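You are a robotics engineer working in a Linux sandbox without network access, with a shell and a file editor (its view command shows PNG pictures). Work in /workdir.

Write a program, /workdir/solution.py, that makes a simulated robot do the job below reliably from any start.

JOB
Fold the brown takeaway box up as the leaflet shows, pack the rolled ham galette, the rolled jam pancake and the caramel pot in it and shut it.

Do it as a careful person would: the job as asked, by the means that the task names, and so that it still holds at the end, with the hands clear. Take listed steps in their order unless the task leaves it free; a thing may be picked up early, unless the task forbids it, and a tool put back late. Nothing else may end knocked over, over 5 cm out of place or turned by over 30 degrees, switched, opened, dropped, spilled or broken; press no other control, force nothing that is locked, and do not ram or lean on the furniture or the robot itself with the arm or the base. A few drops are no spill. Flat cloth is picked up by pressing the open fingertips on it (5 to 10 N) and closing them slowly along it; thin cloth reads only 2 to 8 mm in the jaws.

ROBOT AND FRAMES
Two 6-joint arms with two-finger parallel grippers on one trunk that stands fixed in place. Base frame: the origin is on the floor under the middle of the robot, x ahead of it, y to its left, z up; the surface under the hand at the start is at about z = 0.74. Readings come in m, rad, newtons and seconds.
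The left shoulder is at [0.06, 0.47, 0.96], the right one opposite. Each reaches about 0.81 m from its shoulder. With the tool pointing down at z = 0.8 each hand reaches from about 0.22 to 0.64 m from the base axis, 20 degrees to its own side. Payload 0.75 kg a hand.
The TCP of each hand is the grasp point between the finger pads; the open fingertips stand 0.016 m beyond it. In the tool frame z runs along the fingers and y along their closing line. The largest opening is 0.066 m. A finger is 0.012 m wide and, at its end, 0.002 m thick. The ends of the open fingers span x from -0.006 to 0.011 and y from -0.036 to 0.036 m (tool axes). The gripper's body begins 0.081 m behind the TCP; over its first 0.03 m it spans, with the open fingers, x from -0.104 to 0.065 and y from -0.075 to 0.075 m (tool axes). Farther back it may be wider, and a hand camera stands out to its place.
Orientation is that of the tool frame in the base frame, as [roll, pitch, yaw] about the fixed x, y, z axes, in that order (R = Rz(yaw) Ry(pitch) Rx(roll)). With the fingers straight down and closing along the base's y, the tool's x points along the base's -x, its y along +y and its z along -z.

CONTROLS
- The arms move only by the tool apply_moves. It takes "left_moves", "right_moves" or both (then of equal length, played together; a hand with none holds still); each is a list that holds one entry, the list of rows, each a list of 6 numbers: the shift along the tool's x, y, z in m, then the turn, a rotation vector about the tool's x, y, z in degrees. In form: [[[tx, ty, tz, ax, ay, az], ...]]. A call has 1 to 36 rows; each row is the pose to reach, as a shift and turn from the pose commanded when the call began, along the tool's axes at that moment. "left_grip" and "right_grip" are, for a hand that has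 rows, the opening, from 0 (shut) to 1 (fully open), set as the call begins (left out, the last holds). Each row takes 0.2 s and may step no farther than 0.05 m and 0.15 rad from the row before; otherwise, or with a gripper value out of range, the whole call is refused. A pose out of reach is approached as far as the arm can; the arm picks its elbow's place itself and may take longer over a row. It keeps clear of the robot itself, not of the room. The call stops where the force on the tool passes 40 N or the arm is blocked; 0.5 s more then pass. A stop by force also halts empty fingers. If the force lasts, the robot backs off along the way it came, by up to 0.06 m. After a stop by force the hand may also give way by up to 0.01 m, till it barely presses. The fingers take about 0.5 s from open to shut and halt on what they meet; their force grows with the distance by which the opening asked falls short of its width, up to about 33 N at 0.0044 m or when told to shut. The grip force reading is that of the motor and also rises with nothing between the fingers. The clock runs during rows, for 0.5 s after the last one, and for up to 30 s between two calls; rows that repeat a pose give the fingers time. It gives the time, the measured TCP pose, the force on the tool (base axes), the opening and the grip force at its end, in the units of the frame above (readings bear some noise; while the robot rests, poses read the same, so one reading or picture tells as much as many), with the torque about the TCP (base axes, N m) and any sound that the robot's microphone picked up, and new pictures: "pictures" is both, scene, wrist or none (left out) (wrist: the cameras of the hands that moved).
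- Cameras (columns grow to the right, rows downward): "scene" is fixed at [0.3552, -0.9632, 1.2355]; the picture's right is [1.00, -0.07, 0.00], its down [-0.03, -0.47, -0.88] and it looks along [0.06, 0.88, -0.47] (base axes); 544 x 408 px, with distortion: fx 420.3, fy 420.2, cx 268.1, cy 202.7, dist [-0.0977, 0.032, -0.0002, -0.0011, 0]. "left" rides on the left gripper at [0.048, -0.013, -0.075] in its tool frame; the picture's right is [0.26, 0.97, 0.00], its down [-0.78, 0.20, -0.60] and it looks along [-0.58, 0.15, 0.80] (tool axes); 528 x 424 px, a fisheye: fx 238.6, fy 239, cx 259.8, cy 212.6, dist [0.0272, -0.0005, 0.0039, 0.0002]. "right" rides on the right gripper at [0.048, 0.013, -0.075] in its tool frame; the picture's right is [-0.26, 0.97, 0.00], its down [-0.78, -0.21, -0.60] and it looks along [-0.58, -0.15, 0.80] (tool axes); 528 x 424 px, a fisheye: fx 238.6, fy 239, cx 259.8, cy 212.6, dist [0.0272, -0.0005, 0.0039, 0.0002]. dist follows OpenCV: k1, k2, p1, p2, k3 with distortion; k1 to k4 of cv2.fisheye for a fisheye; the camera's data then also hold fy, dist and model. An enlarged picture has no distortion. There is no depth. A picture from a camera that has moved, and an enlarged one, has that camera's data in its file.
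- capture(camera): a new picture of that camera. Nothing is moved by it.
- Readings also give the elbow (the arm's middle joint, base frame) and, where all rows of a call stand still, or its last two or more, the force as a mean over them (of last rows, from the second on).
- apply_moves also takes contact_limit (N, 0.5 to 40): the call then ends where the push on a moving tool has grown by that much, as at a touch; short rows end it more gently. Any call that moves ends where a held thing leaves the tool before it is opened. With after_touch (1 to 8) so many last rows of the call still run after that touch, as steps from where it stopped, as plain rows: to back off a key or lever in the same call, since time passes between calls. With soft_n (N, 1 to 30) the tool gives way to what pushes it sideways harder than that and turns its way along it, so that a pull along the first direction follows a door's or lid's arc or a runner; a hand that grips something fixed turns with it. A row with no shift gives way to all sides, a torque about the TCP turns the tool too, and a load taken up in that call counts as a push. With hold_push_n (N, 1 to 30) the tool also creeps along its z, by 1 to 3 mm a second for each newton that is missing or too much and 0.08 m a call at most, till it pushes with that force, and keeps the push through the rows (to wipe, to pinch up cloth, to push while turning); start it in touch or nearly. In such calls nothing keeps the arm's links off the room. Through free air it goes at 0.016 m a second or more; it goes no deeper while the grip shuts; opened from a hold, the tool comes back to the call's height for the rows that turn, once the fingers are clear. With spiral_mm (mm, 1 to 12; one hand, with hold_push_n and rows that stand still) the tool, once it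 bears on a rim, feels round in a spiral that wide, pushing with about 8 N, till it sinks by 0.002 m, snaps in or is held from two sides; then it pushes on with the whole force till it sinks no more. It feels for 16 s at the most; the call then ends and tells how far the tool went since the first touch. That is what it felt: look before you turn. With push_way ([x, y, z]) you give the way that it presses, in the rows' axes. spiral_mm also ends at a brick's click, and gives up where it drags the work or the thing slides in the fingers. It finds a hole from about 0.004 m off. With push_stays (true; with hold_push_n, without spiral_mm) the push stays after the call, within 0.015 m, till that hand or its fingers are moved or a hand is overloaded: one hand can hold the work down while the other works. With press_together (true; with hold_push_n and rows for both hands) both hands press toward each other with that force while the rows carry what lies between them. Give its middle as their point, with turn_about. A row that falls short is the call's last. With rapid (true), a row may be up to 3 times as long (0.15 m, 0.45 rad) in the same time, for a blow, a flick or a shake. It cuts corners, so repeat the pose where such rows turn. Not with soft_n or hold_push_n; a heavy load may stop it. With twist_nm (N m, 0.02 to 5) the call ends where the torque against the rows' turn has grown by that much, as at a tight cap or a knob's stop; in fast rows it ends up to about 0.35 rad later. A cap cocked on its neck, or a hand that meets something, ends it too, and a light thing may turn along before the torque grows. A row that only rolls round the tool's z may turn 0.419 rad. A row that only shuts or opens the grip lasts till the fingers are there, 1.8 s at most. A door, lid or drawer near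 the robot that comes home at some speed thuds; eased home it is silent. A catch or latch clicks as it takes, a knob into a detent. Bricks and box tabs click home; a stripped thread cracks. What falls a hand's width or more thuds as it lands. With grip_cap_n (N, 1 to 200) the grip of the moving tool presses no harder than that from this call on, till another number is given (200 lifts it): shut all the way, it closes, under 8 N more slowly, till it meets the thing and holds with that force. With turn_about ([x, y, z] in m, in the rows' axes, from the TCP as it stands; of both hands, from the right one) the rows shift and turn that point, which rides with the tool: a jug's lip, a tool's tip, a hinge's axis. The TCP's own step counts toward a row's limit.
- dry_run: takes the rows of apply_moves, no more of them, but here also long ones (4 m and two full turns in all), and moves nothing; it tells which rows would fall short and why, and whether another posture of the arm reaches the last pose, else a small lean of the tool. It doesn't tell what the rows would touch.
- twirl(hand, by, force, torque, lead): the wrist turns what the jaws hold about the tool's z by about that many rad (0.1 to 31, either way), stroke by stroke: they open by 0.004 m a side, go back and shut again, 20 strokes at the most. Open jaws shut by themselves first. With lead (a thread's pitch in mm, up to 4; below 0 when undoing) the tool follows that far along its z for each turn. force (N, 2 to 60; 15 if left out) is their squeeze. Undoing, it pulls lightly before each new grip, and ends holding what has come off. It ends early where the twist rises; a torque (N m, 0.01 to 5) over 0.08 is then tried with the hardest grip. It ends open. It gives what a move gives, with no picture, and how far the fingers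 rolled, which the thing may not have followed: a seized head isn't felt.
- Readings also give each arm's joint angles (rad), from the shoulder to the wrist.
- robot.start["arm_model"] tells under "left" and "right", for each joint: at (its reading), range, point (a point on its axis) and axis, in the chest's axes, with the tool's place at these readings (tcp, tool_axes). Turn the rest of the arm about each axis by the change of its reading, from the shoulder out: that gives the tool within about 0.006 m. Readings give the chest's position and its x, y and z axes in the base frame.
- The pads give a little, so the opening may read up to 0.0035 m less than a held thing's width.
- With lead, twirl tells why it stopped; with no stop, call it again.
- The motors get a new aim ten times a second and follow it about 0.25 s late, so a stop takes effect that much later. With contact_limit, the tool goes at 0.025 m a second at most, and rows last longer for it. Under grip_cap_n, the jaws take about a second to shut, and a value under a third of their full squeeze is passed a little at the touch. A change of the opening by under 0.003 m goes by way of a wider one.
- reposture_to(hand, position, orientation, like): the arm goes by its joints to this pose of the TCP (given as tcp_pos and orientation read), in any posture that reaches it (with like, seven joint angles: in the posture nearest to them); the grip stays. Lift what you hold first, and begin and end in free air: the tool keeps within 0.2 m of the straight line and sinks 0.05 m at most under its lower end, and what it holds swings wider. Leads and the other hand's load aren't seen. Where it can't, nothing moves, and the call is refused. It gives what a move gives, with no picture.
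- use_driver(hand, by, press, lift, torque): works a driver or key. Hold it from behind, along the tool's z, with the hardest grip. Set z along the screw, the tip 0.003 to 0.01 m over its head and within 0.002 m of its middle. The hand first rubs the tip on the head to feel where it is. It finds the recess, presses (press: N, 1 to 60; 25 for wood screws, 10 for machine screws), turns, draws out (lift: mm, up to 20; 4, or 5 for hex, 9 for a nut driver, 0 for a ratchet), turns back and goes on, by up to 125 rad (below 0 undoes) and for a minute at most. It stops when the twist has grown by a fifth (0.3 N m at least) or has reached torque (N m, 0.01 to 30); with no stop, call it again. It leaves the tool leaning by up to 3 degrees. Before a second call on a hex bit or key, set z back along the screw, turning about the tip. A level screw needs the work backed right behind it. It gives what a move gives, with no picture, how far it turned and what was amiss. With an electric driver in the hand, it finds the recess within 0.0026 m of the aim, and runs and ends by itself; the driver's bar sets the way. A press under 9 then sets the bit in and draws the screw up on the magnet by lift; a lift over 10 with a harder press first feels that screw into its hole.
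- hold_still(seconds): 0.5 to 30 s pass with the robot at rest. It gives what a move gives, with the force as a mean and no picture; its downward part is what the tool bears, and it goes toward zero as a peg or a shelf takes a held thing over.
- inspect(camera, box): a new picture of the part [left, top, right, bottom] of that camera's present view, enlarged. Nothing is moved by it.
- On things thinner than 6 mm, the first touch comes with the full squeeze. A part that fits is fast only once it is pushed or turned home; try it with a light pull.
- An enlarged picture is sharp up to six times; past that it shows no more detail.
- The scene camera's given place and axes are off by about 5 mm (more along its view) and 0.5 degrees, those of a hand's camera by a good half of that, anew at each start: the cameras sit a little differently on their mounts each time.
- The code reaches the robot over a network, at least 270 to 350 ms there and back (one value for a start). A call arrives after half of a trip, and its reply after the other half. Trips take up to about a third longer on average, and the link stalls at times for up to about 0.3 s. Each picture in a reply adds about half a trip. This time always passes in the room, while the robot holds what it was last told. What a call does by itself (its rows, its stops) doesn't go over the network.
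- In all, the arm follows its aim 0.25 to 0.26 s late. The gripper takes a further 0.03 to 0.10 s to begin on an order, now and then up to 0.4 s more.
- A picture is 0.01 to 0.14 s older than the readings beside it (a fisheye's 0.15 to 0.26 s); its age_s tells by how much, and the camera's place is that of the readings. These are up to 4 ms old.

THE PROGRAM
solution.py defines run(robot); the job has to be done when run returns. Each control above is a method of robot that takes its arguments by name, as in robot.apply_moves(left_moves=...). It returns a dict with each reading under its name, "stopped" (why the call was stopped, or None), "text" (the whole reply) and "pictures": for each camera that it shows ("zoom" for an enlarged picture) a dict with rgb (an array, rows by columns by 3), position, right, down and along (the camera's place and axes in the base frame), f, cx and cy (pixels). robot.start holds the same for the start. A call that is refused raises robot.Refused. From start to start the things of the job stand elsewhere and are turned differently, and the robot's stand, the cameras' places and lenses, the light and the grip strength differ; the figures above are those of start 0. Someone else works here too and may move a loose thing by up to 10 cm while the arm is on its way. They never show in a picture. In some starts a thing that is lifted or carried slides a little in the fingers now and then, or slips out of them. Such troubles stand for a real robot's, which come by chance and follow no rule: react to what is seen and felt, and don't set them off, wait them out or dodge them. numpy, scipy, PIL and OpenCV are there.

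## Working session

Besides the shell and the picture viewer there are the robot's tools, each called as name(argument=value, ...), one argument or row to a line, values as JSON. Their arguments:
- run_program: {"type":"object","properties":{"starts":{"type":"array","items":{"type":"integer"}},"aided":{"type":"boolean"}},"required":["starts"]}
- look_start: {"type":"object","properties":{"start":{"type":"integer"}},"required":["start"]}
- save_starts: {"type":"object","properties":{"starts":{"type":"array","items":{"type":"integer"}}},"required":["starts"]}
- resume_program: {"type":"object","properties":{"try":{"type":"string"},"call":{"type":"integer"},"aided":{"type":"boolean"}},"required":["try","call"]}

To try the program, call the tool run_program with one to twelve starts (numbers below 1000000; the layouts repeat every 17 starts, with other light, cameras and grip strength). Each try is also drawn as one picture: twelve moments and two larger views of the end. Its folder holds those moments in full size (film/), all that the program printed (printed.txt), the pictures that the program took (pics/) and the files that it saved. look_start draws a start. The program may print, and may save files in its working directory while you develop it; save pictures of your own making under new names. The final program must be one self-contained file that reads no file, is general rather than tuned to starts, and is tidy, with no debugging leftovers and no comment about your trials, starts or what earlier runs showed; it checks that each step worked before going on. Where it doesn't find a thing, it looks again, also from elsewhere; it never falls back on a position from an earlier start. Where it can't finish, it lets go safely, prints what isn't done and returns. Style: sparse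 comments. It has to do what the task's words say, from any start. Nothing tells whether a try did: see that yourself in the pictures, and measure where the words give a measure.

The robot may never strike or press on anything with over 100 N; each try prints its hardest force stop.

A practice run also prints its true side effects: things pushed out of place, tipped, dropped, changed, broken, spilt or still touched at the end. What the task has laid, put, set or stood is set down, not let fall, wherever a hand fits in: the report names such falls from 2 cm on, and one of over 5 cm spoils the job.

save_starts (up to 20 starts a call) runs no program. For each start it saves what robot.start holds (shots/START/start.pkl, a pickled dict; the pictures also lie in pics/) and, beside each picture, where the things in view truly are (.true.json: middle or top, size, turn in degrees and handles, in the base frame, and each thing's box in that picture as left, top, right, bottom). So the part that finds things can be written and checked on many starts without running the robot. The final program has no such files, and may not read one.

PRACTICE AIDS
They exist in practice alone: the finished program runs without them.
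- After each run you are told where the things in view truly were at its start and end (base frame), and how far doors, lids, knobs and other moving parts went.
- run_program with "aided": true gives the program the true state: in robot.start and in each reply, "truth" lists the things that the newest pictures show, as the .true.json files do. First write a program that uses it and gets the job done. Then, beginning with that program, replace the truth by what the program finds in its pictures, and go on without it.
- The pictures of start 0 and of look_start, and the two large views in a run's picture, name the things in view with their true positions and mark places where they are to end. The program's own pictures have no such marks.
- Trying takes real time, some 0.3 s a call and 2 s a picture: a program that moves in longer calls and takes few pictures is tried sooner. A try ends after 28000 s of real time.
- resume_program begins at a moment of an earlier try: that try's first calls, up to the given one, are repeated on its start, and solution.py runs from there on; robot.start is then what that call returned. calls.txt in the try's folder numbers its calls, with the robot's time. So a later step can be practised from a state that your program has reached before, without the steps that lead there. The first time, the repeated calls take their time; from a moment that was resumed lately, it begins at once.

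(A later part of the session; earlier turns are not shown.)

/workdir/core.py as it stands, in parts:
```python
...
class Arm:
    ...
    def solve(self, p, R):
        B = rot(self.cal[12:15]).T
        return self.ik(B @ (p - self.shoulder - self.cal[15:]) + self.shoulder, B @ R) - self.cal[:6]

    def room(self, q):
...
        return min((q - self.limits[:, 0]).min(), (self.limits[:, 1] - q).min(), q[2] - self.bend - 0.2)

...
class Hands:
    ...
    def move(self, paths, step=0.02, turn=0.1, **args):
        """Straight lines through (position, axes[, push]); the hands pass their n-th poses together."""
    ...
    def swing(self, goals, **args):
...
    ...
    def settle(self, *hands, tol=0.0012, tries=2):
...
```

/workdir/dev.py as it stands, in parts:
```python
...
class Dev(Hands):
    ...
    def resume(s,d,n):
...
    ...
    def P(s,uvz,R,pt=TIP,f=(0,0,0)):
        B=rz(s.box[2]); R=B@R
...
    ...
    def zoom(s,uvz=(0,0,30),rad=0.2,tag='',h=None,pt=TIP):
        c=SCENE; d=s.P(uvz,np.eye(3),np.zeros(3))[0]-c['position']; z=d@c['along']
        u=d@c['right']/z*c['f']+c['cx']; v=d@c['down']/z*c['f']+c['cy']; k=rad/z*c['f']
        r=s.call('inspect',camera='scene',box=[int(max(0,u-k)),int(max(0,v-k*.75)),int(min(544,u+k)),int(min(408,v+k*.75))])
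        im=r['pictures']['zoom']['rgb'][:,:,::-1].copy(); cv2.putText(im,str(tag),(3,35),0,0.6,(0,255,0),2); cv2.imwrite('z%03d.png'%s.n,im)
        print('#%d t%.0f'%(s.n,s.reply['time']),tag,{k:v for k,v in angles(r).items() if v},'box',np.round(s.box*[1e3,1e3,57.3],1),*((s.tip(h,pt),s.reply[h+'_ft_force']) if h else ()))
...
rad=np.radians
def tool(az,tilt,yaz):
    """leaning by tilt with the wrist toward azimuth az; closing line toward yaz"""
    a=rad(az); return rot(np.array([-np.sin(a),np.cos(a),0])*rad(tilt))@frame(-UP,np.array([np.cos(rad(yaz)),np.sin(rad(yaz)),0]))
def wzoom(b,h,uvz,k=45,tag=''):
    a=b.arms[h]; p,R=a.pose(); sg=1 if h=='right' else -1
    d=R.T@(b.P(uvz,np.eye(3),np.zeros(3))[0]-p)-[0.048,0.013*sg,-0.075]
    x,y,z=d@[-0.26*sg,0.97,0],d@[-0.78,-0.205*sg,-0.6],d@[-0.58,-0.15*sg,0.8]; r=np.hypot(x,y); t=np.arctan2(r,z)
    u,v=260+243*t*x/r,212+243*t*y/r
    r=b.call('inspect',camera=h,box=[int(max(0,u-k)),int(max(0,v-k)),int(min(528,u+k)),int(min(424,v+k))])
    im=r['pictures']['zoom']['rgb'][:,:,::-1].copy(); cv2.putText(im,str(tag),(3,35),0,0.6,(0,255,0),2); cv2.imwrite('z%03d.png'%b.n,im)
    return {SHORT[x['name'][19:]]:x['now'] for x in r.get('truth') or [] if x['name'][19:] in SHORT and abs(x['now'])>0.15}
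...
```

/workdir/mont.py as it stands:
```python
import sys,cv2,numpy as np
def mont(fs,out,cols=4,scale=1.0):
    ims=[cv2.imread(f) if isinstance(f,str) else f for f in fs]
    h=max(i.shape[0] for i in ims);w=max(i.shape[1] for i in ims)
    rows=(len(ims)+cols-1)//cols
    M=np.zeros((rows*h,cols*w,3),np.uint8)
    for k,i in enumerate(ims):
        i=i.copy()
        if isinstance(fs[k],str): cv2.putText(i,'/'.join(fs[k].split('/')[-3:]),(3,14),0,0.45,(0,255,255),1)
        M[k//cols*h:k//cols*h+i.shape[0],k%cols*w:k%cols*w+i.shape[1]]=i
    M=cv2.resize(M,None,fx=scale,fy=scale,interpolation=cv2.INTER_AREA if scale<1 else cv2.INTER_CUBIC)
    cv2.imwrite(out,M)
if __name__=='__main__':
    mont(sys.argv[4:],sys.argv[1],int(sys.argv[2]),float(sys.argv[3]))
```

View /tmp/m.png

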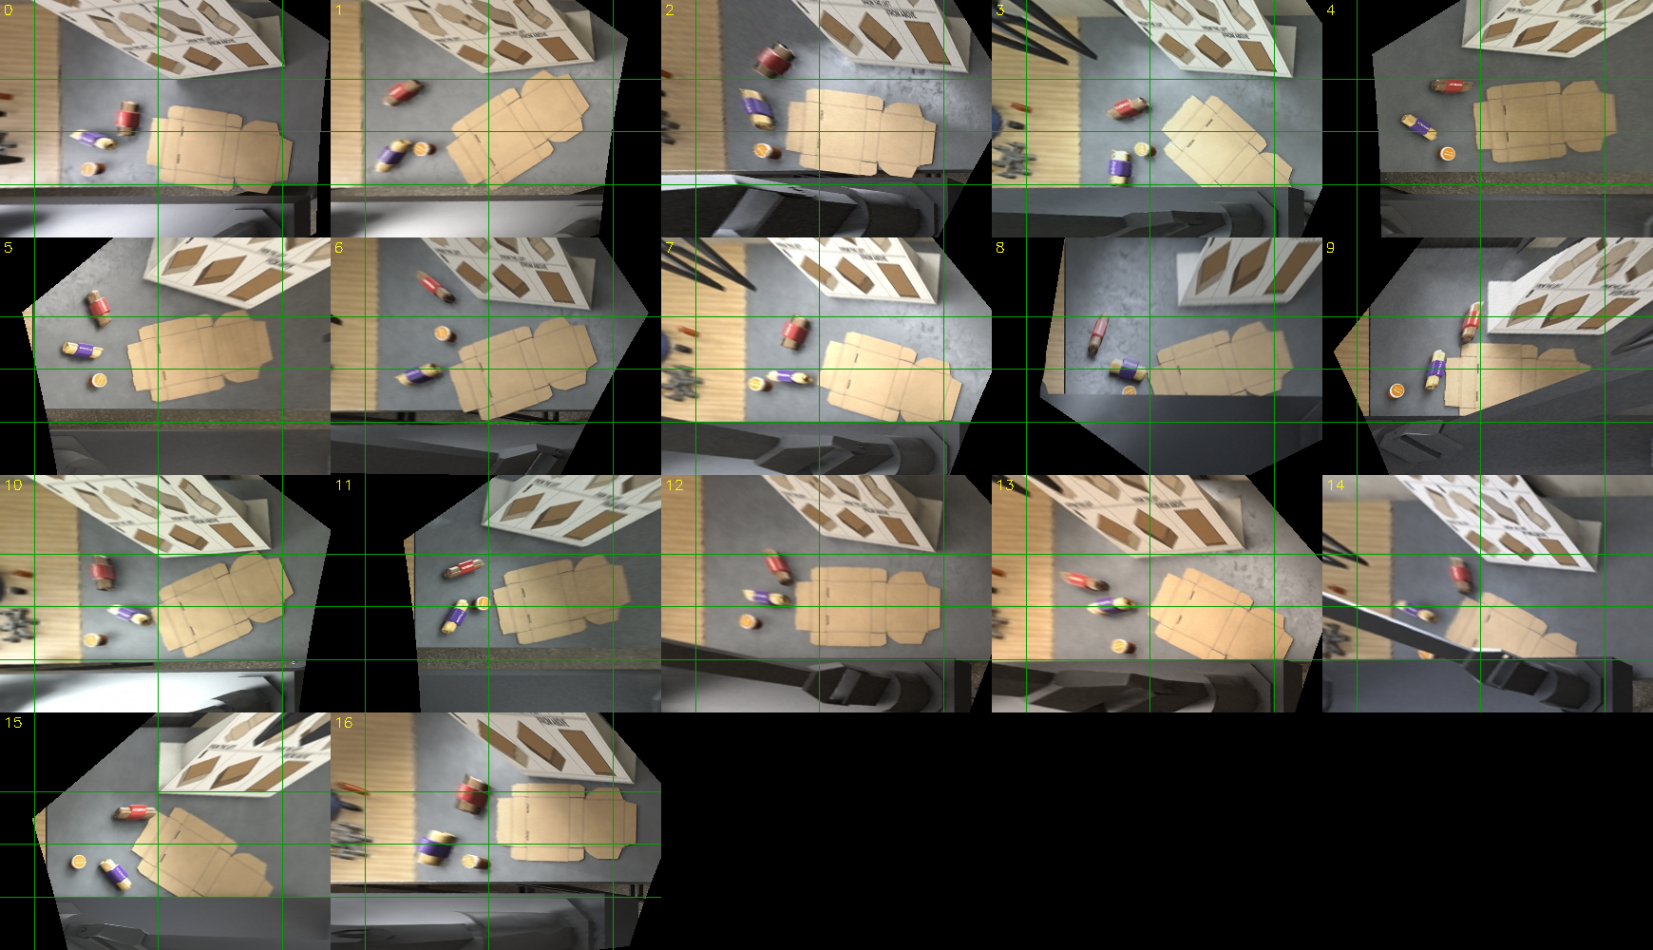

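```bash
cd /workdir && ls && cat core.py
```

```text
cal.pkl
calib.pkl
core.py
dev.py
exp.py
flat.py
kin.py
last.sh
lib0.py
mont.py
pics
rect0.py
runs
shots
solution.py
start0
t.py
t2.py
t3.py
t4.py
vis.py
import cv2
import numpy as np
from scipy.optimize import least_squares
from scipy.spatial.transform import Rotation

HANDS = ("left", "right")
UP = np.array([0.0, 0.0, 1.0])
OPENING = 0.066
TIP = np.array([0.0025, 0.0, 0.016])
STIFFNESS = np.array([350.0, 250.0, 250.0, 80.0, 110.0, 30.0])


class Failed(Exception):
    pass


def unit(v):
    v = np.asarray(v, float)
    return v / np.linalg.norm(v)


def rot(v):
    return cv2.Rodrigues(np.asarray(v, float))[0]


def log(R):
    return Rotation.from_matrix(R).as_rotvec()


def rx(a):
    c, s = np.cos(a), np.sin(a)
    return np.array([[1, 0, 0], [0, c, -s], [0, s, c]])


def ry(a):
    c, s = np.cos(a), np.sin(a)
    return np.array([[c, 0, s], [0, 1, 0], [-s, 0, c]])


def rz(a):
    c, s = np.cos(a), np.sin(a)
    return np.array([[c, -s, 0], [s, c, 0], [0, 0, 1]])


def frame(z, y):
    z = unit(z)
    y = unit(y - z * (z @ y))
    return np.column_stack([np.cross(y, z), y, z])


def read_pose(reply, hand):
    R = Rotation.from_euler("xyz", reply[hand + "_orientation"]).as_matrix()
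    return np.array(reply[hand + "_tcp_pos"], float), R


class Arm:
    """Kinematics, calibration and servo state of one arm."""

    def __init__(self, start, hand):
        model = start["arm_model"][hand]
        P = np.array(model["point"])
        self.hand = hand
        self.shoulder = P[1] + np.round(start["chest position"], 3)
        self.upper = np.linalg.norm(P[3] - P[1])
        self.fore = np.linalg.norm(P[5] - P[3])
        self.tool = np.linalg.norm(model["tcp"] - P[5])
        out = unit((P[5] - P[1]) * [1, 1, 0])
        self.limits = np.delete(model["range"], 2, 0)
        self.bend = np.arctan2((P[3] - P[1]) @ out, (P[3] - P[1])[2]) - model["at"][1]
        # joint zeros (6), camera mount (6), arm base (6)
        self.cal = np.zeros(18)
        self.cmd = read_pose(start, hand)
        self.aim = self.q = self.ik(*self.cmd)
        self.way = np.zeros(6)
        self.bias = np.zeros(6)
        self.push = np.zeros(3)

    def chain(self, q):
        A = rz(q[0])
        elbow = self.shoulder + A @ ry(q[1] + self.bend)[:, 2] * self.upper
        F = A @ ry(q[1] + q[2])
        wrist = elbow + F[:, 2] * self.fore
        R = F @ rz(q[3]) @ ry(q[4]) @ rz(q[5])
        return wrist + R[:, 2] * self.tool, R, elbow, wrist

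    def ik(self, p, R):
        a, b = self.upper, self.fore
        d = p - R[:, 2] * self.tool - self.shoulder
        drop = np.arccos(d[2] / np.linalg.norm(d))
        L = min(np.linalg.norm(d), a + b - 1e-5)
        upper = drop - np.arccos((a * a + L * L - b * b) / (2 * a * L))
        fore = drop + np.arccos((b * b + L * L - a * a) / (2 * b * L))
        waist = np.arctan2(d[1], d[0])
        M = (rz(waist) @ ry(fore)).T @ R
        return np.array([waist, upper - self.bend, fore - upper + self.bend, np.arctan2(M[1, 2], M[0, 2]),
                         np.arccos(np.clip(M[2, 2], -1, 1)), np.arctan2(M[2, 1], -M[2, 0])])

    def pose(self, q=None, cal=None):
        """Where the TCP truly is at these joint readings."""
        cal = self.cal if cal is None else cal
        p, R = self.chain((self.q if q is None else q) + cal[:6])[:2]
        B = rot(cal[12:15])
        return B @ (p - self.shoulder) + self.shoulder + cal[15:], B @ R

    def tip(self, q=None):
        p, R = self.pose(q)
        return p + R @ TIP

    def solve(self, p, R):
        B = rot(self.cal[12:15]).T
        return self.ik(B @ (p - self.shoulder - self.cal[15:]) + self.shoulder, B @ R) - self.cal[:6]

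    def room(self, q):
        """Least distance of the joints from their limits and from the stretched elbow."""
        return min((q - self.limits[:, 0]).min(), (self.limits[:, 1] - q).min(), q[2] - self.bend - 0.2)

    def lead(self, q, way):
        """How far the command has to run ahead of the joints against friction, sag and the push."""
        p, R, elbow, wrist = self.chain(q)
        out = rz(q[0])[:, 0]
        e, w, t = ((x - self.shoulder) @ out for x in (elbow, wrist, wrist + 0.07 * R[:, 2]))
        load = 9.8 * (0.91 * e + 0.375 * w + 0.75 * t)
        friction = np.array([2, 2 * load + 1, 8, 4, 5, 4])
        sag = np.array([0, -2 - 4.2 * max(load - 5.5, 0), 1.5 * (load - 5.5), 0, 0, 0])
        side = rz(q[0])[:, 1]
        F = rz(q[0]) @ ry(q[1] + q[2])
        axes = np.array([UP, side, side, F[:, 2], F @ rz(q[3])[:, 1], R[:, 2]])
        levers = p + R @ TIP - np.array([self.shoulder, self.shoulder, elbow, wrist, wrist, wrist])
        give = np.cross(axes, levers) @ self.push / STIFFNESS
        return 1e-3 * (friction * way + sag) + self.bias + give


class Hands:
    """Moves both arms along paths of true poses."""

    def __init__(self, robot):
        self.robot = robot
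        self.arms = {h: Arm(robot.start, h) for h in HANDS}
        self.reply = robot.start

    def call(self, name, **args):
        reply = getattr(self.robot, name)(**args)
        if "left_tcp_pos" in reply:
            self.reply = reply
            for hand, arm in self.arms.items():
                arm.q = arm.ik(*read_pose(reply, hand))
        return reply

    def move(self, paths, step=0.02, turn=0.1, **args):
        """Straight lines through (position, axes[, push]); the hands pass their n-th poses together."""
        paths = {h: p if isinstance(p, list) else [p] for h, p in paths.items()}
        at = {h: (*a.pose(a.aim), a.push) for h, a in self.arms.items()}
        rows = {h: [] for h in paths}
        for i in range(max(map(len, paths.values()))):
            to = {h: (*p[min(i, len(p) - 1)], np.zeros(3))[:3] for h, p in paths.items()}
            legs = {h: (to[h][0] - at[h][0], log(at[h][1].T @ to[h][1]), to[h][2] - at[h][2]) for h in paths}
            n = max((np.linalg.norm(leg, axis=1) / [step, turn, 6.0]).max() for leg in legs.values())
            n = max(1, int(np.ceil(n - 1e-6)))
            for h, (d, w, df) in legs.items():
                p, R, f = at[h]
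                rows[h] += [(self.arms[h].solve(p + d * t, R @ rot(w * t)), f + df * t) for t in np.arange(1, n + 1) / n]
            at = to
        return self.play(rows, **args)

    def swing(self, goals, **args):
        """Straight lines of the fingertips through free air; the wrist turns by its joints."""
        ends = {h: self.arms[h].solve(*g[:2]) for h, g in goals.items()}
        tips = {h: (self.arms[h].tip(self.arms[h].aim), g[0] + g[1] @ TIP) for h, g in goals.items()}
        n = 2 + int(max(max(np.abs(ends[h] - self.arms[h].aim)[[0, 3, 4, 5]].sum() / 0.12,
                            np.linalg.norm(tips[h][1] - tips[h][0]) / 0.03) for h in goals))
        rows = {h: [] for h in goals}
        for h, (a, b) in tips.items():
            arm = self.arms[h]
            for t in np.append(np.arange(1, n) / n, [1 - 0.3 / n, 1]):
                R = arm.pose(arm.aim + (ends[h] - arm.aim) * t)[1]
                rows[h].append((arm.solve(a + (b - a) * t - R @ TIP, R), np.zeros(3)))
        return self.play(rows, free=True, **args)

    def play(self, rows, wait=0, free=False, grip=None, pictures=None, **args):
        count = max(map(len, rows.values())) + wait
        rows = {h: r + [r[-1]] * (count - len(r)) for h, r in rows.items()}
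        for h, r in rows.items():
            if min(self.arms[h].room(q) for q, _ in r) < 0:
                raise Failed(f"the {h} arm does not reach {min((q for q, _ in r), key=self.arms[h].room).round(2)}")
        for first in range(0, count, 36):
            request = dict(args)
            if pictures and first + 36 >= count:
                request["pictures"] = pictures
            for h in rows:
                arm = self.arms[h]
                p0, R0 = arm.cmd
                moves = []
                for q, arm.push in rows[h][first:first + 36]:
                    arm.way = np.clip(arm.way + (q - arm.aim) / 0.0015, -1, 1)
                    arm.aim = q
                    arm.cmd = p, R = arm.chain(q + arm.lead(q, arm.way))[:2]
                    moves.append([*map(float, R0.T @ (p - p0)), *map(float, np.degrees(log(R0.T @ R)))])
                request[h + "_moves"] = [moves]
                if grip and h in grip:
                    request[h + "_grip"] = float(np.clip(grip[h] / OPENING, 0, 1))
            reply = self.call("apply_moves", **request)
            if reply["stopped"]:
                raise Failed(reply["stopped"])
        if free:
            for h in rows:
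                arm = self.arms[h]
                arm.bias += 0.6 * np.clip(arm.aim - arm.q, -0.012, 0.012)
        return reply

    def settle(self, *hands, tol=0.0012, tries=2):
        for _ in range(tries):
            off = [a for a in map(self.arms.get, hands) if np.linalg.norm(a.pose()[0] - a.pose(a.aim)[0]) > tol]
            if not off:
                return
            rows = {a.hand: [(a.aim, a.push)] for a in off}
            for a in off:
                a.aim = a.q
            self.play(rows, free=True, wait=1)
```

```bash
cd /workdir && cat dev.py && cat exp.py && cat last.sh && ls runs
```

```text
import pickle, copy, os, re
np.set_printoptions(precision=4,suppress=True,linewidth=170)
SHORT={'front wall':'F','wall top':'T','inner wall':'I','right side':'Sn','left side':'Sp','right front ear':'EFn','left front ear':'EFp','back wall':'B','right back ear':'EBn','left back ear':'EBp','lid':'L','right lid wing':'Wn','left lid wing':'Wp','lid flap':'K'}
def angles(r):
    return {SHORT[x['name'][19:]]:round(x['now']) for x in r.get('truth') or [] if x['name'][19:] in SHORT}
def true_box(r):
    T={x['name'][19:]:x for x in r.get('truth') or [] if x['name'].startswith('brown')}
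    ref={'':(0,0),'front wall':(0,84),'right side':(-94,0),'left side':(94,0),'back wall':(0,-84)}
    ks=[k for k in ref if k in T]
    if len(ks)<2: return None
    A=np.array([complex(*ref[k]) for k in ks])*1e-3;B=np.array([complex(*T[k]['pivot' if k else 'centre'][:2]) for k in ks])
    a=np.angle(((B-B.mean())*np.conj(A-A.mean())).sum()); c=B.mean()-A.mean()*np.exp(1j*a)
    return np.array([c.real,c.imag,a])
class Dev(Hands):
    def __init__(s,robot):
        super().__init__(robot); s.log=[]; s.box=true_box(robot.start); s.n=0
    def call(s,name,**k):
        r=super().call(name,**k); s.n+=1
        b=true_box(r)
        if b is not None: s.box=b
        s.log.append((s.n,name,k,r,copy.deepcopy({h:a.__dict__ for h,a in s.arms.items()}),s.box))
        for l in r['text'].split('\n'):
            if not re.match(r'(left|right|chest|time|[0-9.]+ times)',l): print('   >>',l)
        return r
    def resume(s,d,n):
        e=[x for x in pickle.load(open(f'/workdir/runs/{d}/log.pkl','rb')) if x[0]==n][0]; [s.arms[h].__dict__.update(e[4][h]) for h in HANDS]; s.box=e[5]; s.n=n
    def save(s): pickle.dump(s.log,open('log.pkl','wb'))
    def P(s,uvz,R,pt=TIP,f=(0,0,0)):
        B=rz(s.box[2]); R=B@R
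        return np.array([*s.box[:2],0.74])+B@np.array(uvz)*1e-3-R@pt,R,B@np.array(f,float)
    def tip(s,h,pt=TIP):
        p,R=s.arms[h].pose(); return np.round(rz(s.box[2]).T@(p+R@pt-[*s.box[:2],0.74])*1e3,1)
    def zoom(s,uvz=(0,0,30),rad=0.2,tag='',h=None,pt=TIP):
        c=SCENE; d=s.P(uvz,np.eye(3),np.zeros(3))[0]-c['position']; z=d@c['along']
        u=d@c['right']/z*c['f']+c['cx']; v=d@c['down']/z*c['f']+c['cy']; k=rad/z*c['f']
        r=s.call('inspect',camera='scene',box=[int(max(0,u-k)),int(max(0,v-k*.75)),int(min(544,u+k)),int(min(408,v+k*.75))])
        im=r['pictures']['zoom']['rgb'][:,:,::-1].copy(); cv2.putText(im,str(tag),(3,35),0,0.6,(0,255,0),2); cv2.imwrite('z%03d.png'%s.n,im)
        print('#%d t%.0f'%(s.n,s.reply['time']),tag,{k:v for k,v in angles(r).items() if v},'box',np.round(s.box*[1e3,1e3,57.3],1),*((s.tip(h,pt),s.reply[h+'_ft_force']) if h else ()))
def run(robot):
    global SCENE
    b=Dev(robot)
    SCENE=pickle.load(open(f'/workdir/shots/{START}/start.pkl','rb'))['pictures']['scene']
    import io,contextlib,traceback
    with open('out.txt','w') as f, contextlib.redirect_stdout(f):
        try: go(b)
        except Exception: print(traceback.format_exc())
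        finally: b.save()
rad=np.radians
def tool(az,tilt,yaz):
    """leaning by tilt with the wrist toward azimuth az; closing line toward yaz"""
    a=rad(az); return rot(np.array([-np.sin(a),np.cos(a),0])*rad(tilt))@frame(-UP,np.array([np.cos(rad(yaz)),np.sin(rad(yaz)),0]))
def wzoom(b,h,uvz,k=45,tag=''):
    a=b.arms[h]; p,R=a.pose(); sg=1 if h=='right' else -1
    d=R.T@(b.P(uvz,np.eye(3),np.zeros(3))[0]-p)-[0.048,0.013*sg,-0.075]
    x,y,z=d@[-0.26*sg,0.97,0],d@[-0.78,-0.205*sg,-0.6],d@[-0.58,-0.15*sg,0.8]; r=np.hypot(x,y); t=np.arctan2(r,z)
    u,v=260+243*t*x/r,212+243*t*y/r
    r=b.call('inspect',camera=h,box=[int(max(0,u-k)),int(max(0,v-k)),int(min(528,u+k)),int(min(424,v+k))])
    im=r['pictures']['zoom']['rgb'][:,:,::-1].copy(); cv2.putText(im,str(tag),(3,35),0,0.6,(0,255,0),2); cv2.imwrite('z%03d.png'%b.n,im)
    return {SHORT[x['name'][19:]]:x['now'] for x in r.get('truth') or [] if x['name'][19:] in SHORT and abs(x['now'])>0.15}
def hold(b,h,u,v,f,RH,z=3):
    b.swing({h:b.P((u,v,30),RH)},grip={h:0}); b.move({h:b.P((u,v,z+5),RH)},step=0.005,free=True)
    b.move({h:[b.P((u,v,z),RH),b.P((u,v,z),RH,f=(0,0,-f))]},step=0.003); print('hold',b.tip(h),b.reply[h+'_ft_force'])
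START=12
def go(b):
    b.resume('012_start12',28)
    F=TIP+[0,0.033,0]; h='right'; v=-50
    def st(t): b.zoom((140,v,20),0.08,tag=t,h=h,pt=F); return angles(b.log[-1][3]).get('Sp',0)
    for az,phi,roll,f in((-63,58,0,8),(-63,58,0,16),(-66,63,0,12),(-60,45,0,12),(-63,58,8,12),(-63,58,-8,12),(-55,25,0,12)):
        R=tool(az,phi,az)@rz(rad(roll))
        if b.arms[h].room(b.arms[h].solve(*b.P((160,v,0),R,F)[:2]))<0.02: print('skip',az,phi); continue
        b.swing({h:b.P((160,v,25),R,F)},grip={h:0.066})
        b.move({h:b.P((160,v,6),R,F)},step=0.005,free=True)
        b.move({h:[b.P((158,v,0.5),R,F,(0,0,-6)),b.P((151,v,0.5),R,F,(-4,0,-6)),b.P((147,v,0.5),R,F,(-f,0,-6))]},step=0.002); st((az,phi,roll,f))
        b.move({h:[b.P((144,v,4),R,F,(-3,0,0)),b.P((143,v,12),R,F,(-3,0,0))]},step=0.002); st('up')
        b.move({h:b.P((160,v,20),R,F)})
    for phi,cap in((10,3),(25,3),(25,6)):
        R=ry(rad(phi))@tool(-90,8,0)
        b.swing({h:b.P((154,v,25),R,F)},grip={h:0.066})
        b.move({h:b.P((154,v,6),R,F)},step=0.005,free=True)
        b.move({h:b.P((154,v,0.5),R,F,(0,0,-3))},step=0.002)
        b.move({h:b.P((154,v,0.5),R,F,(0,0,-2))},grip={h:0},grip_cap_n=cap,wait=4); st((phi,cap,b.reply['right_gripper_width']))
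        for z in(5,12):
            b.move({h:b.P((154,v,z),R,F)},step=0.002); st((z,b.reply['right_gripper_width']))
d=$(ls -dt /workdir/runs/*/ | head -1); echo $d; cat $d/out.txt | cut -c1-220; cd $d; ls z*.png >/dev/null 2>&1 && python3 /workdir/mont.py /tmp/m.png ${1:-3} ${2:-0.75} z*.png
002_start0
003_start0
004_start0
005_start12
005_start9
006_start12
007_start12
008_start12
009_start12
010_start12
011_start12
012_start12
013_start12
014_start12
```

View /workdir/start0/pics/000_scene.png

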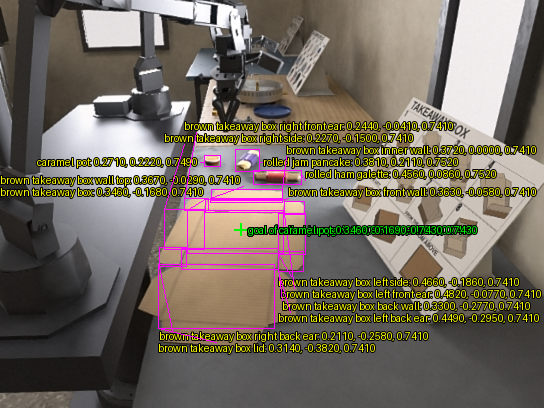

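```bash
cd /workdir && python3 -c "
import json
for t in json.load(open('shots/12/pics/000_scene.true.json')) if isinstance(json.load(open('shots/12/pics/000_scene.true.json')),list) else [json.load(open('shots/12/pics/000_scene.true.json'))]: print(json.dumps(t)[:420])
" | head -20; cat runs/012_start12/out.txt | cut -c1-160 | tail -22; cat runs/014_start12/out.txt | cut -c1-160
cat > exp.py <<'E'
START=12
def go(b):
    b.resume('009_start12',6)
    h='right'; s=1; v=-122
    def st(t): b.zoom((s*120,v,20),0.08,tag=(t,b.reply['right_gripper_width']),h=h)
    R=tool(0,0,180)
    if b.arms[h].room(b.arms[h].solve(*b.P((s*121,v,0),R)[:2]))<0.02: R=tool(0,0,0)
    print(b.arms[h].solve(*b.P((s*121,v,0),R)[:2]))
    b.swing({h:b.P((s*120,v,25),R)},grip={h:0.060})
    b.move({h:b.P((s*120,v,8),R)},step=0.005,free=True); b.settle(h); wzoom(b,h,(s*120,v,0),k=100,tag='above')
    b.move({h:[b.P((s*120,v,3),R),b.P((s*120,v,0),R,f=(0,0,-6))]},step=0.002); st('down')
    b.move({h:b.P((s*120,v,0),R,f=(0,0,-6))},grip={h:0},grip_cap_n=7,wait=5); st('shut'); wzoom(b,h,(s*120,v,0),k=100,tag='shut')
    b.move({h:b.P((s*120,v,0),R,f=(0,0,-6))},grip={h:0},grip_cap_n=15,wait=2); st('shut')
    L=-v-80.7; a0=0
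    for a1 in(10,30,60):
        b.move({h:[b.P((s*120,-80.7-L*np.cos(rad(a)),L*np.sin(rad(a))),R) for a in np.linspace(a0,a1,6)]},step=0.004); st(a1); a0=a1
    wzoom(b,h,(s*120,v,30),k=100,tag='up')
    b.move({h:b.P((s*120,-80.7-L*np.cos(rad(a0)),L*np.sin(rad(a0))),R)},grip={h:0.066},wait=3); st('open')
E
cat core.py dev.py exp.py > solution.py
```

```text
{"time_s": 0.0, "things": [{"name": "brown takeaway box", "centre": [0.4, -0.122, 0.741], "size": [0.188, 0.168, 0.003], "yaw": 179.0, "tilt": 0, "foot_top_z": [0.74, 0.743], "box": [232, 215, 321, 259]}, {"name": "rolled ham galette", "centre": [0.539, 0.119, 0.752], "size": [0.128, 0.043, 0.024], "yaw": 26.0, "tilt": 0, "foot_top_z": [0.74, 0.764], "box": [269, 177, 304, 198]}, {"name": "brown takeaway box inside",
hold [-106.3  -40.1    3.8] [-2.7, -4.3, 16.7]
#10 t22  {} box [ 370.4 -112.8   -1.6]
#14 t30 in {} box [ 370.6 -112.6   -1.6] [-111.1  139.9    0.1] [-6.1, 13.7, 6.5]
#16 t33 20 {} box [ 370.8 -112.8   -1.6] [-111.9  133.3   24.6] [-0.3, -0.6, -7.4]
#18 t35 40 {} box [ 370.8 -112.8   -1.6] [-113.1  124.6   39.2] [-0.6, 1.2, -5.8]
#20 t38 60 {} box [ 370.8 -112.8   -1.6] [-114.4  113.3   46.6] [-5.7, 10.5, 2.0]
#22 t41 back {} box [ 370.8 -112.8   -1.6] [-113.1  148.3   70.2] [7.0, -10.7, -3.9]
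hold [-14.6 -50.3   6.2] [-3.9, 9.1, 23.9]
#28 t55  {} box [ 370.  -113.2   -1.5]
#31 t60 in {} box [ 370.  -113.2   -1.5] [148.  -51.7   0.9] [14.2, 5.1, -3.4]
#33 t62 6 {'Sp': 1} box [ 369.8 -113.2   -1.6] [138.1 -46.7   5.7] [9.5, 5.0, -5.3]
#35 t64 12 {'Sp': 1} box [ 369.8 -113.2   -1.6] [136.8 -46.7   9. ] [19.6, 11.4, -7.1]
#37 t66 24 {'Sp': 1} box [ 369.8 -113.2   -1.6] [132.3 -49.1  17.9] [19.3, 11.1, -5.7]
#39 t68 40 {'Sp': 1} box [ 369.8 -113.2   -1.6] [127.7 -50.5  28.5] [19.5, 10.6, -5.9]
#41 t71 60 {'Sp': 1} box [ 369.8 -113.2   -1.6] [114.2 -51.9  39.5] [17.7, 10.2, -4.7]
#43 t73 back {'Sp': 1} box [ 369.8 -113.2   -1.6] [139.3 -50.7  69.3] [-17.8, -8.6, 1.0]
#32 t64 (-63, 58, 0, 8) {} box [ 370.  -113.2   -1.5] [152.3 -55.5   1.9] [20.4, 3.6, -2.3]
#34 t67 up {} box [ 369.8 -113.2   -1.6] [140.2 -47.8  12.8] [16.4, 5.1, -8.0]
#39 t74 (-63, 58, 0, 16) {} box [ 369.8 -113.2   -1.6] [152.6 -57.7   1.8] [24.6, 5.9, -1.9]
#41 t78 up {} box [ 369.8 -113.4   -1.6] [138.6 -47.4  11.7] [16.5, 5.6, -8.9]
#46 t85 (-66, 63, 0, 12) {} box [ 369.8 -113.4   -1.6] [152.6 -57.2   1.7] [22.7, 4.5, -1.7]
#48 t88 up {} box [ 369.8 -113.6   -1.6] [139.4 -48.6  11.7] [16.7, 3.9, -8.9]
#53 t96 (-60, 45, 0, 12) {} box [ 369.8 -113.6   -1.6] [152.1 -58.2   1.4] [24.2, 5.2, -1.4]
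#55 t100 up {} box [ 369.6 -113.8   -1.6] [138.2 -49.7  10.9] [17.5, 6.7, -7.7]
#60 t108 (-63, 58, 8, 12) {} box [ 369.4 -113.8   -1.6] [152.7 -59.    2.2] [24.0, 3.5, -0.5]
#62 t111 up {} box [ 369.2 -113.8   -1.6] [138.5 -48.3  12.1] [16.6, 5.5, -8.1]
#67 t118 (-63, 58, -8, 12) {} box [ 369.2 -113.8   -1.6] [152.4 -57.9   2.5] [23.5, 4.4, -2.6]
#69 t121 up {} box [ 369.2 -114.    -1.8] [139.1 -48.5  12.5] [17.5, 5.3, -9.8]
#74 t131 (-55, 25, 0, 12) {} box [ 369.  -114.2   -2.1] [151.8 -53.7   0.7] [26.1, 8.7, -2.0]
#76 t134 up {'Sp': 1} box [ 368.6 -114.4   -2.2] [139.7 -46.8  12.9] [16.0, 9.0, -6.2]
#82 t144 (10, 3, 0.0491) {'Sp': 1} box [ 368.4 -114.8   -2.3] [156.6 -50.4  -0.6] [3.8, 1.5, 2.7]
#84 t146 (5, 0.0362) {} box [ 368.4 -114.8   -2.3] [150.9 -51.4   5.8] [3.9, 1.8, -5.5]
#86 t148 (12, 0.0005) {} box [ 368.4 -114.8   -2.3] [152.7 -51.3  14.1] [13.4, 7.0, -6.1]
#91 t156 (25, 3, 0.0459) {'Sp': 1} box [ 368.4 -114.8   -2.3] [157.8 -53.7  -1.4] [-9.4, -4.9, 3.4]
#93 t158 (5, 0.0165) {} box [ 368.4 -114.8   -2.3] [155.2 -51.4   7.3] [11.3, 6.0, -6.6]
#95 t160 (12, 0.0) {} box [ 368.4 -114.8   -2.3] [155.9 -51.   15.3] [18.1, 8.6, -6.7]
#100 t168 (25, 6, 0.0413) {} box [ 368.4 -114.8   -2.3] [159.9 -55.1  -2.1] [-15.9, -9.1, 4.1]
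#102 t170 (5, 0.0113) {} box [ 368.4 -114.8   -2.3] [154.1 -48.8   8. ] [15.5, 7.7, -6.3]
#104 t172 (12, 0.0) {} box [ 368.4 -114.8   -2.3] [152.1 -49.7  15.8] [-3.3, -0.9, -4.9]
```

resume_program(
  try="009_start12",
  call=6,
  aided=true,
)

```text
start 12: the program ran to its end; ended at 48 s after 19 calls; force stops 0; side effects: none; picture: runs/015_start12/film.png
truly, at the start (base frame, m): brown takeaway box middle [0.4, -0.122, 0.741], turned 179.0 degrees; rolled ham galette middle [0.539, 0.119, 0.752], turned 26.0 degrees; brown takeaway box inside top [0.4, -0.124, 0.743], turned 179.0 degrees; rolled jam pancake middle [0.425, 0.163, 0.752], turned -98.0 degrees; caramel pot middle [0.336, 0.225, 0.749], turned 149.0 degrees; brown takeaway box inner wall middle [0.402, 0.048, 0.741], turned to -0.0 degrees (shut 90.0, open 0.0); brown takeaway box wall top middle [0.402, 0.019, 0.741], turned to -0.0 degrees (shut 90.0, open 0.0); brown takeaway box front wall middle [0.401, -0.011, 0.741], turned to -0.0 degrees (shut 90.0, open 0.0); brown takeaway box right front ear middle [0.281, -0.01, 0.741], turned to -0.0 degrees (shut 90.0, open 0.0); brown takeaway box right side middle [0.279, -0.12, 0.741], turned to 0.0 degrees (shut 90.0, open 0.0); brown takeaway box left front ear middle [0.522, -0.014, 0.741], turned to -0.0 degrees (shut 90.0, open 0.0); brown takeaway box right back ear middle [0.278, -0.23, 0.741], turned to 0.0 degrees (shut 90.0, open 0.0); brown takeaway box back wall middle [0.398, -0.233, 0.741], turned to -0.0 degrees (shut 90.0, open 0.0); brown takeaway box right lid wing middle [0.287, -0.34, 0.741], turned to 0.0 degrees (shut 90.0, open 0.0); brown takeaway box left side middle [0.52, -0.124, 0.741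], turned to 0.0 degrees (shut 90.0, open 0.0); brown takeaway box lid middle [0.397, -0.338, 0.741], turned to 0.0 degrees (shut 90.0, open 0.0)
truly, at the end (base frame, m): brown takeaway box middle [0.357, -0.09, 0.742], turned 176.0 degrees; rolled ham galette middle [0.539, 0.119, 0.752], turned 26.0 degrees; brown takeaway box inside top [0.356, -0.092, 0.743], turned 176.0 degrees; rolled jam pancake middle [0.425, 0.17, 0.752], turned -96.0 degrees; caramel pot middle [0.336, 0.225, 0.749], turned 149.0 degrees; brown takeaway box left back ear middle [0.469, -0.209, 0.742], turned to 1.3 degrees (shut 90.0, open 0.0); brown takeaway box front wall middle [0.364, 0.02, 0.742], turned to 0.0 degrees (shut 90.0, open 0.0); brown takeaway box left side middle [0.477, -0.099, 0.742], turned to 0.1 degrees (shut 90.0, open 0.0); brown takeaway box wall top middle [0.367, 0.05, 0.741], turned to 0.0 degrees (shut 90.0, open 0.0); brown takeaway box left lid wing middle [0.451, -0.317, 0.742], turned to 0.2 degrees (shut 90.0, open 0.0); brown takeaway box back wall middle [0.349, -0.201, 0.742], turned to -0.3 degrees (shut 90.0, open 0.0); brown takeaway box left front ear middle [0.485, 0.011, 0.742], turned to 0.0 degrees (shut 90.0, open 0.0); brown takeaway box inner wall middle [0.369, 0.079, 0.742], turned to 0.0 degrees (shut 90.0, open 0.0); brown takeaway box right side middle [0.236, -0.082, 0.742], turned to 0.1 degrees (shut 90.0, open 0.0); brown takeaway box right front ear middle [0.244, 0.028, 0.742], turned to 0.8 degrees (shut 90.0, open 0.0); brown takeaway box lid middle [0.341, -0.306, 0.741], turned to 0.2 degrees (shut 90.0, open 0.0)
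truly, parts that move: brown takeaway box inner wall turns from 90 (shut) to 0 (open) degrees: -0 at the start, -0 to -0 on the way, 0 at the end; brown takeaway box wall top turns from 90 (shut) to 0 (open) degrees: -0 at the start, -0 to -0 on the way, 0 at the end; brown takeaway box front wall turns from 90 (shut) to 0 (open) degrees: -0 at the start, -0 to -0 on the way, 0 at the end; brown takeaway box right front ear turns from 90 (shut) to 0 (open) degrees: -0 at the start, -0 to 0.8 on the way, 0.8 at the end; brown takeaway box right side turns from 90 (shut) to 0 (open) degrees: 0 at the start, 0 to 0.1 on the way, 0.1 at the end; brown takeaway box left front ear turns from 90 (shut) to 0 (open) degrees: -0 at the start, -0 to -0 on the way, 0 at the end; brown takeaway box right back ear turns from 90 (shut) to 0 (open) degrees: 0 at the start, 0 to 0 on the way, 0 at the end; brown takeaway box back wall turns from 90 (shut) to 0 (open) degrees: -0 at the start, -1.7 to -0 on the way, -0.3 at the end
```

```bash
cd /workdir && sh last.sh 4 0.6
```

```text
/workdir/runs/015_start12/
[ 0.5111  0.76    1.4595 -0.0317  0.935  -1.093 ]
#11 t25 ('down', 0.0602) {} box [ 370.2 -113.    -1.8] [ 120.3 -122.3    2.8] [-2.6, -1.6, 15.8]
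#13 t32 ('shut', 0.0567) {} box [ 370.8 -112.8   -1.6] [ 118.2 -122.6    2.4] [2.3, 0.8, 17.4]
#16 t35 ('shut', 0.0467) {} box [ 368.4 -113.    -1.8] [ 122.7 -121.9   -0.3] [-6.5, -3.4, 7.8]
#18 t38 (10, 0.0467) {'Sp': -1, 'B': -1} box [ 365.2 -113.8   -2.2] [ 122.5 -121.8    6. ] [0.0, -0.6, -7.1]
#20 t41 (30, 0.0467) {'EBp': -1, 'Sp': -3, 'B': -2} box [ 364.4 -109.    -2.4] [ 122.2 -121.9   21.6] [0.4, -0.3, -7.7]
#22 t44 (60, 0.0467) {'EBp': -1, 'Sp': -3, 'B': -2, 'L': -1} box [364.2 -90.6  -2.7] [ 122.5 -121.3   36.4] [-5.9, -3.9, -1.7]
#25 t47 ('open', 0.0656) {'EBp': 1, 'EFn': 1} box [356.8 -90.2  -4. ] [129.  -98.3  35.8] [-10.9, -6.7, 1.6]
```

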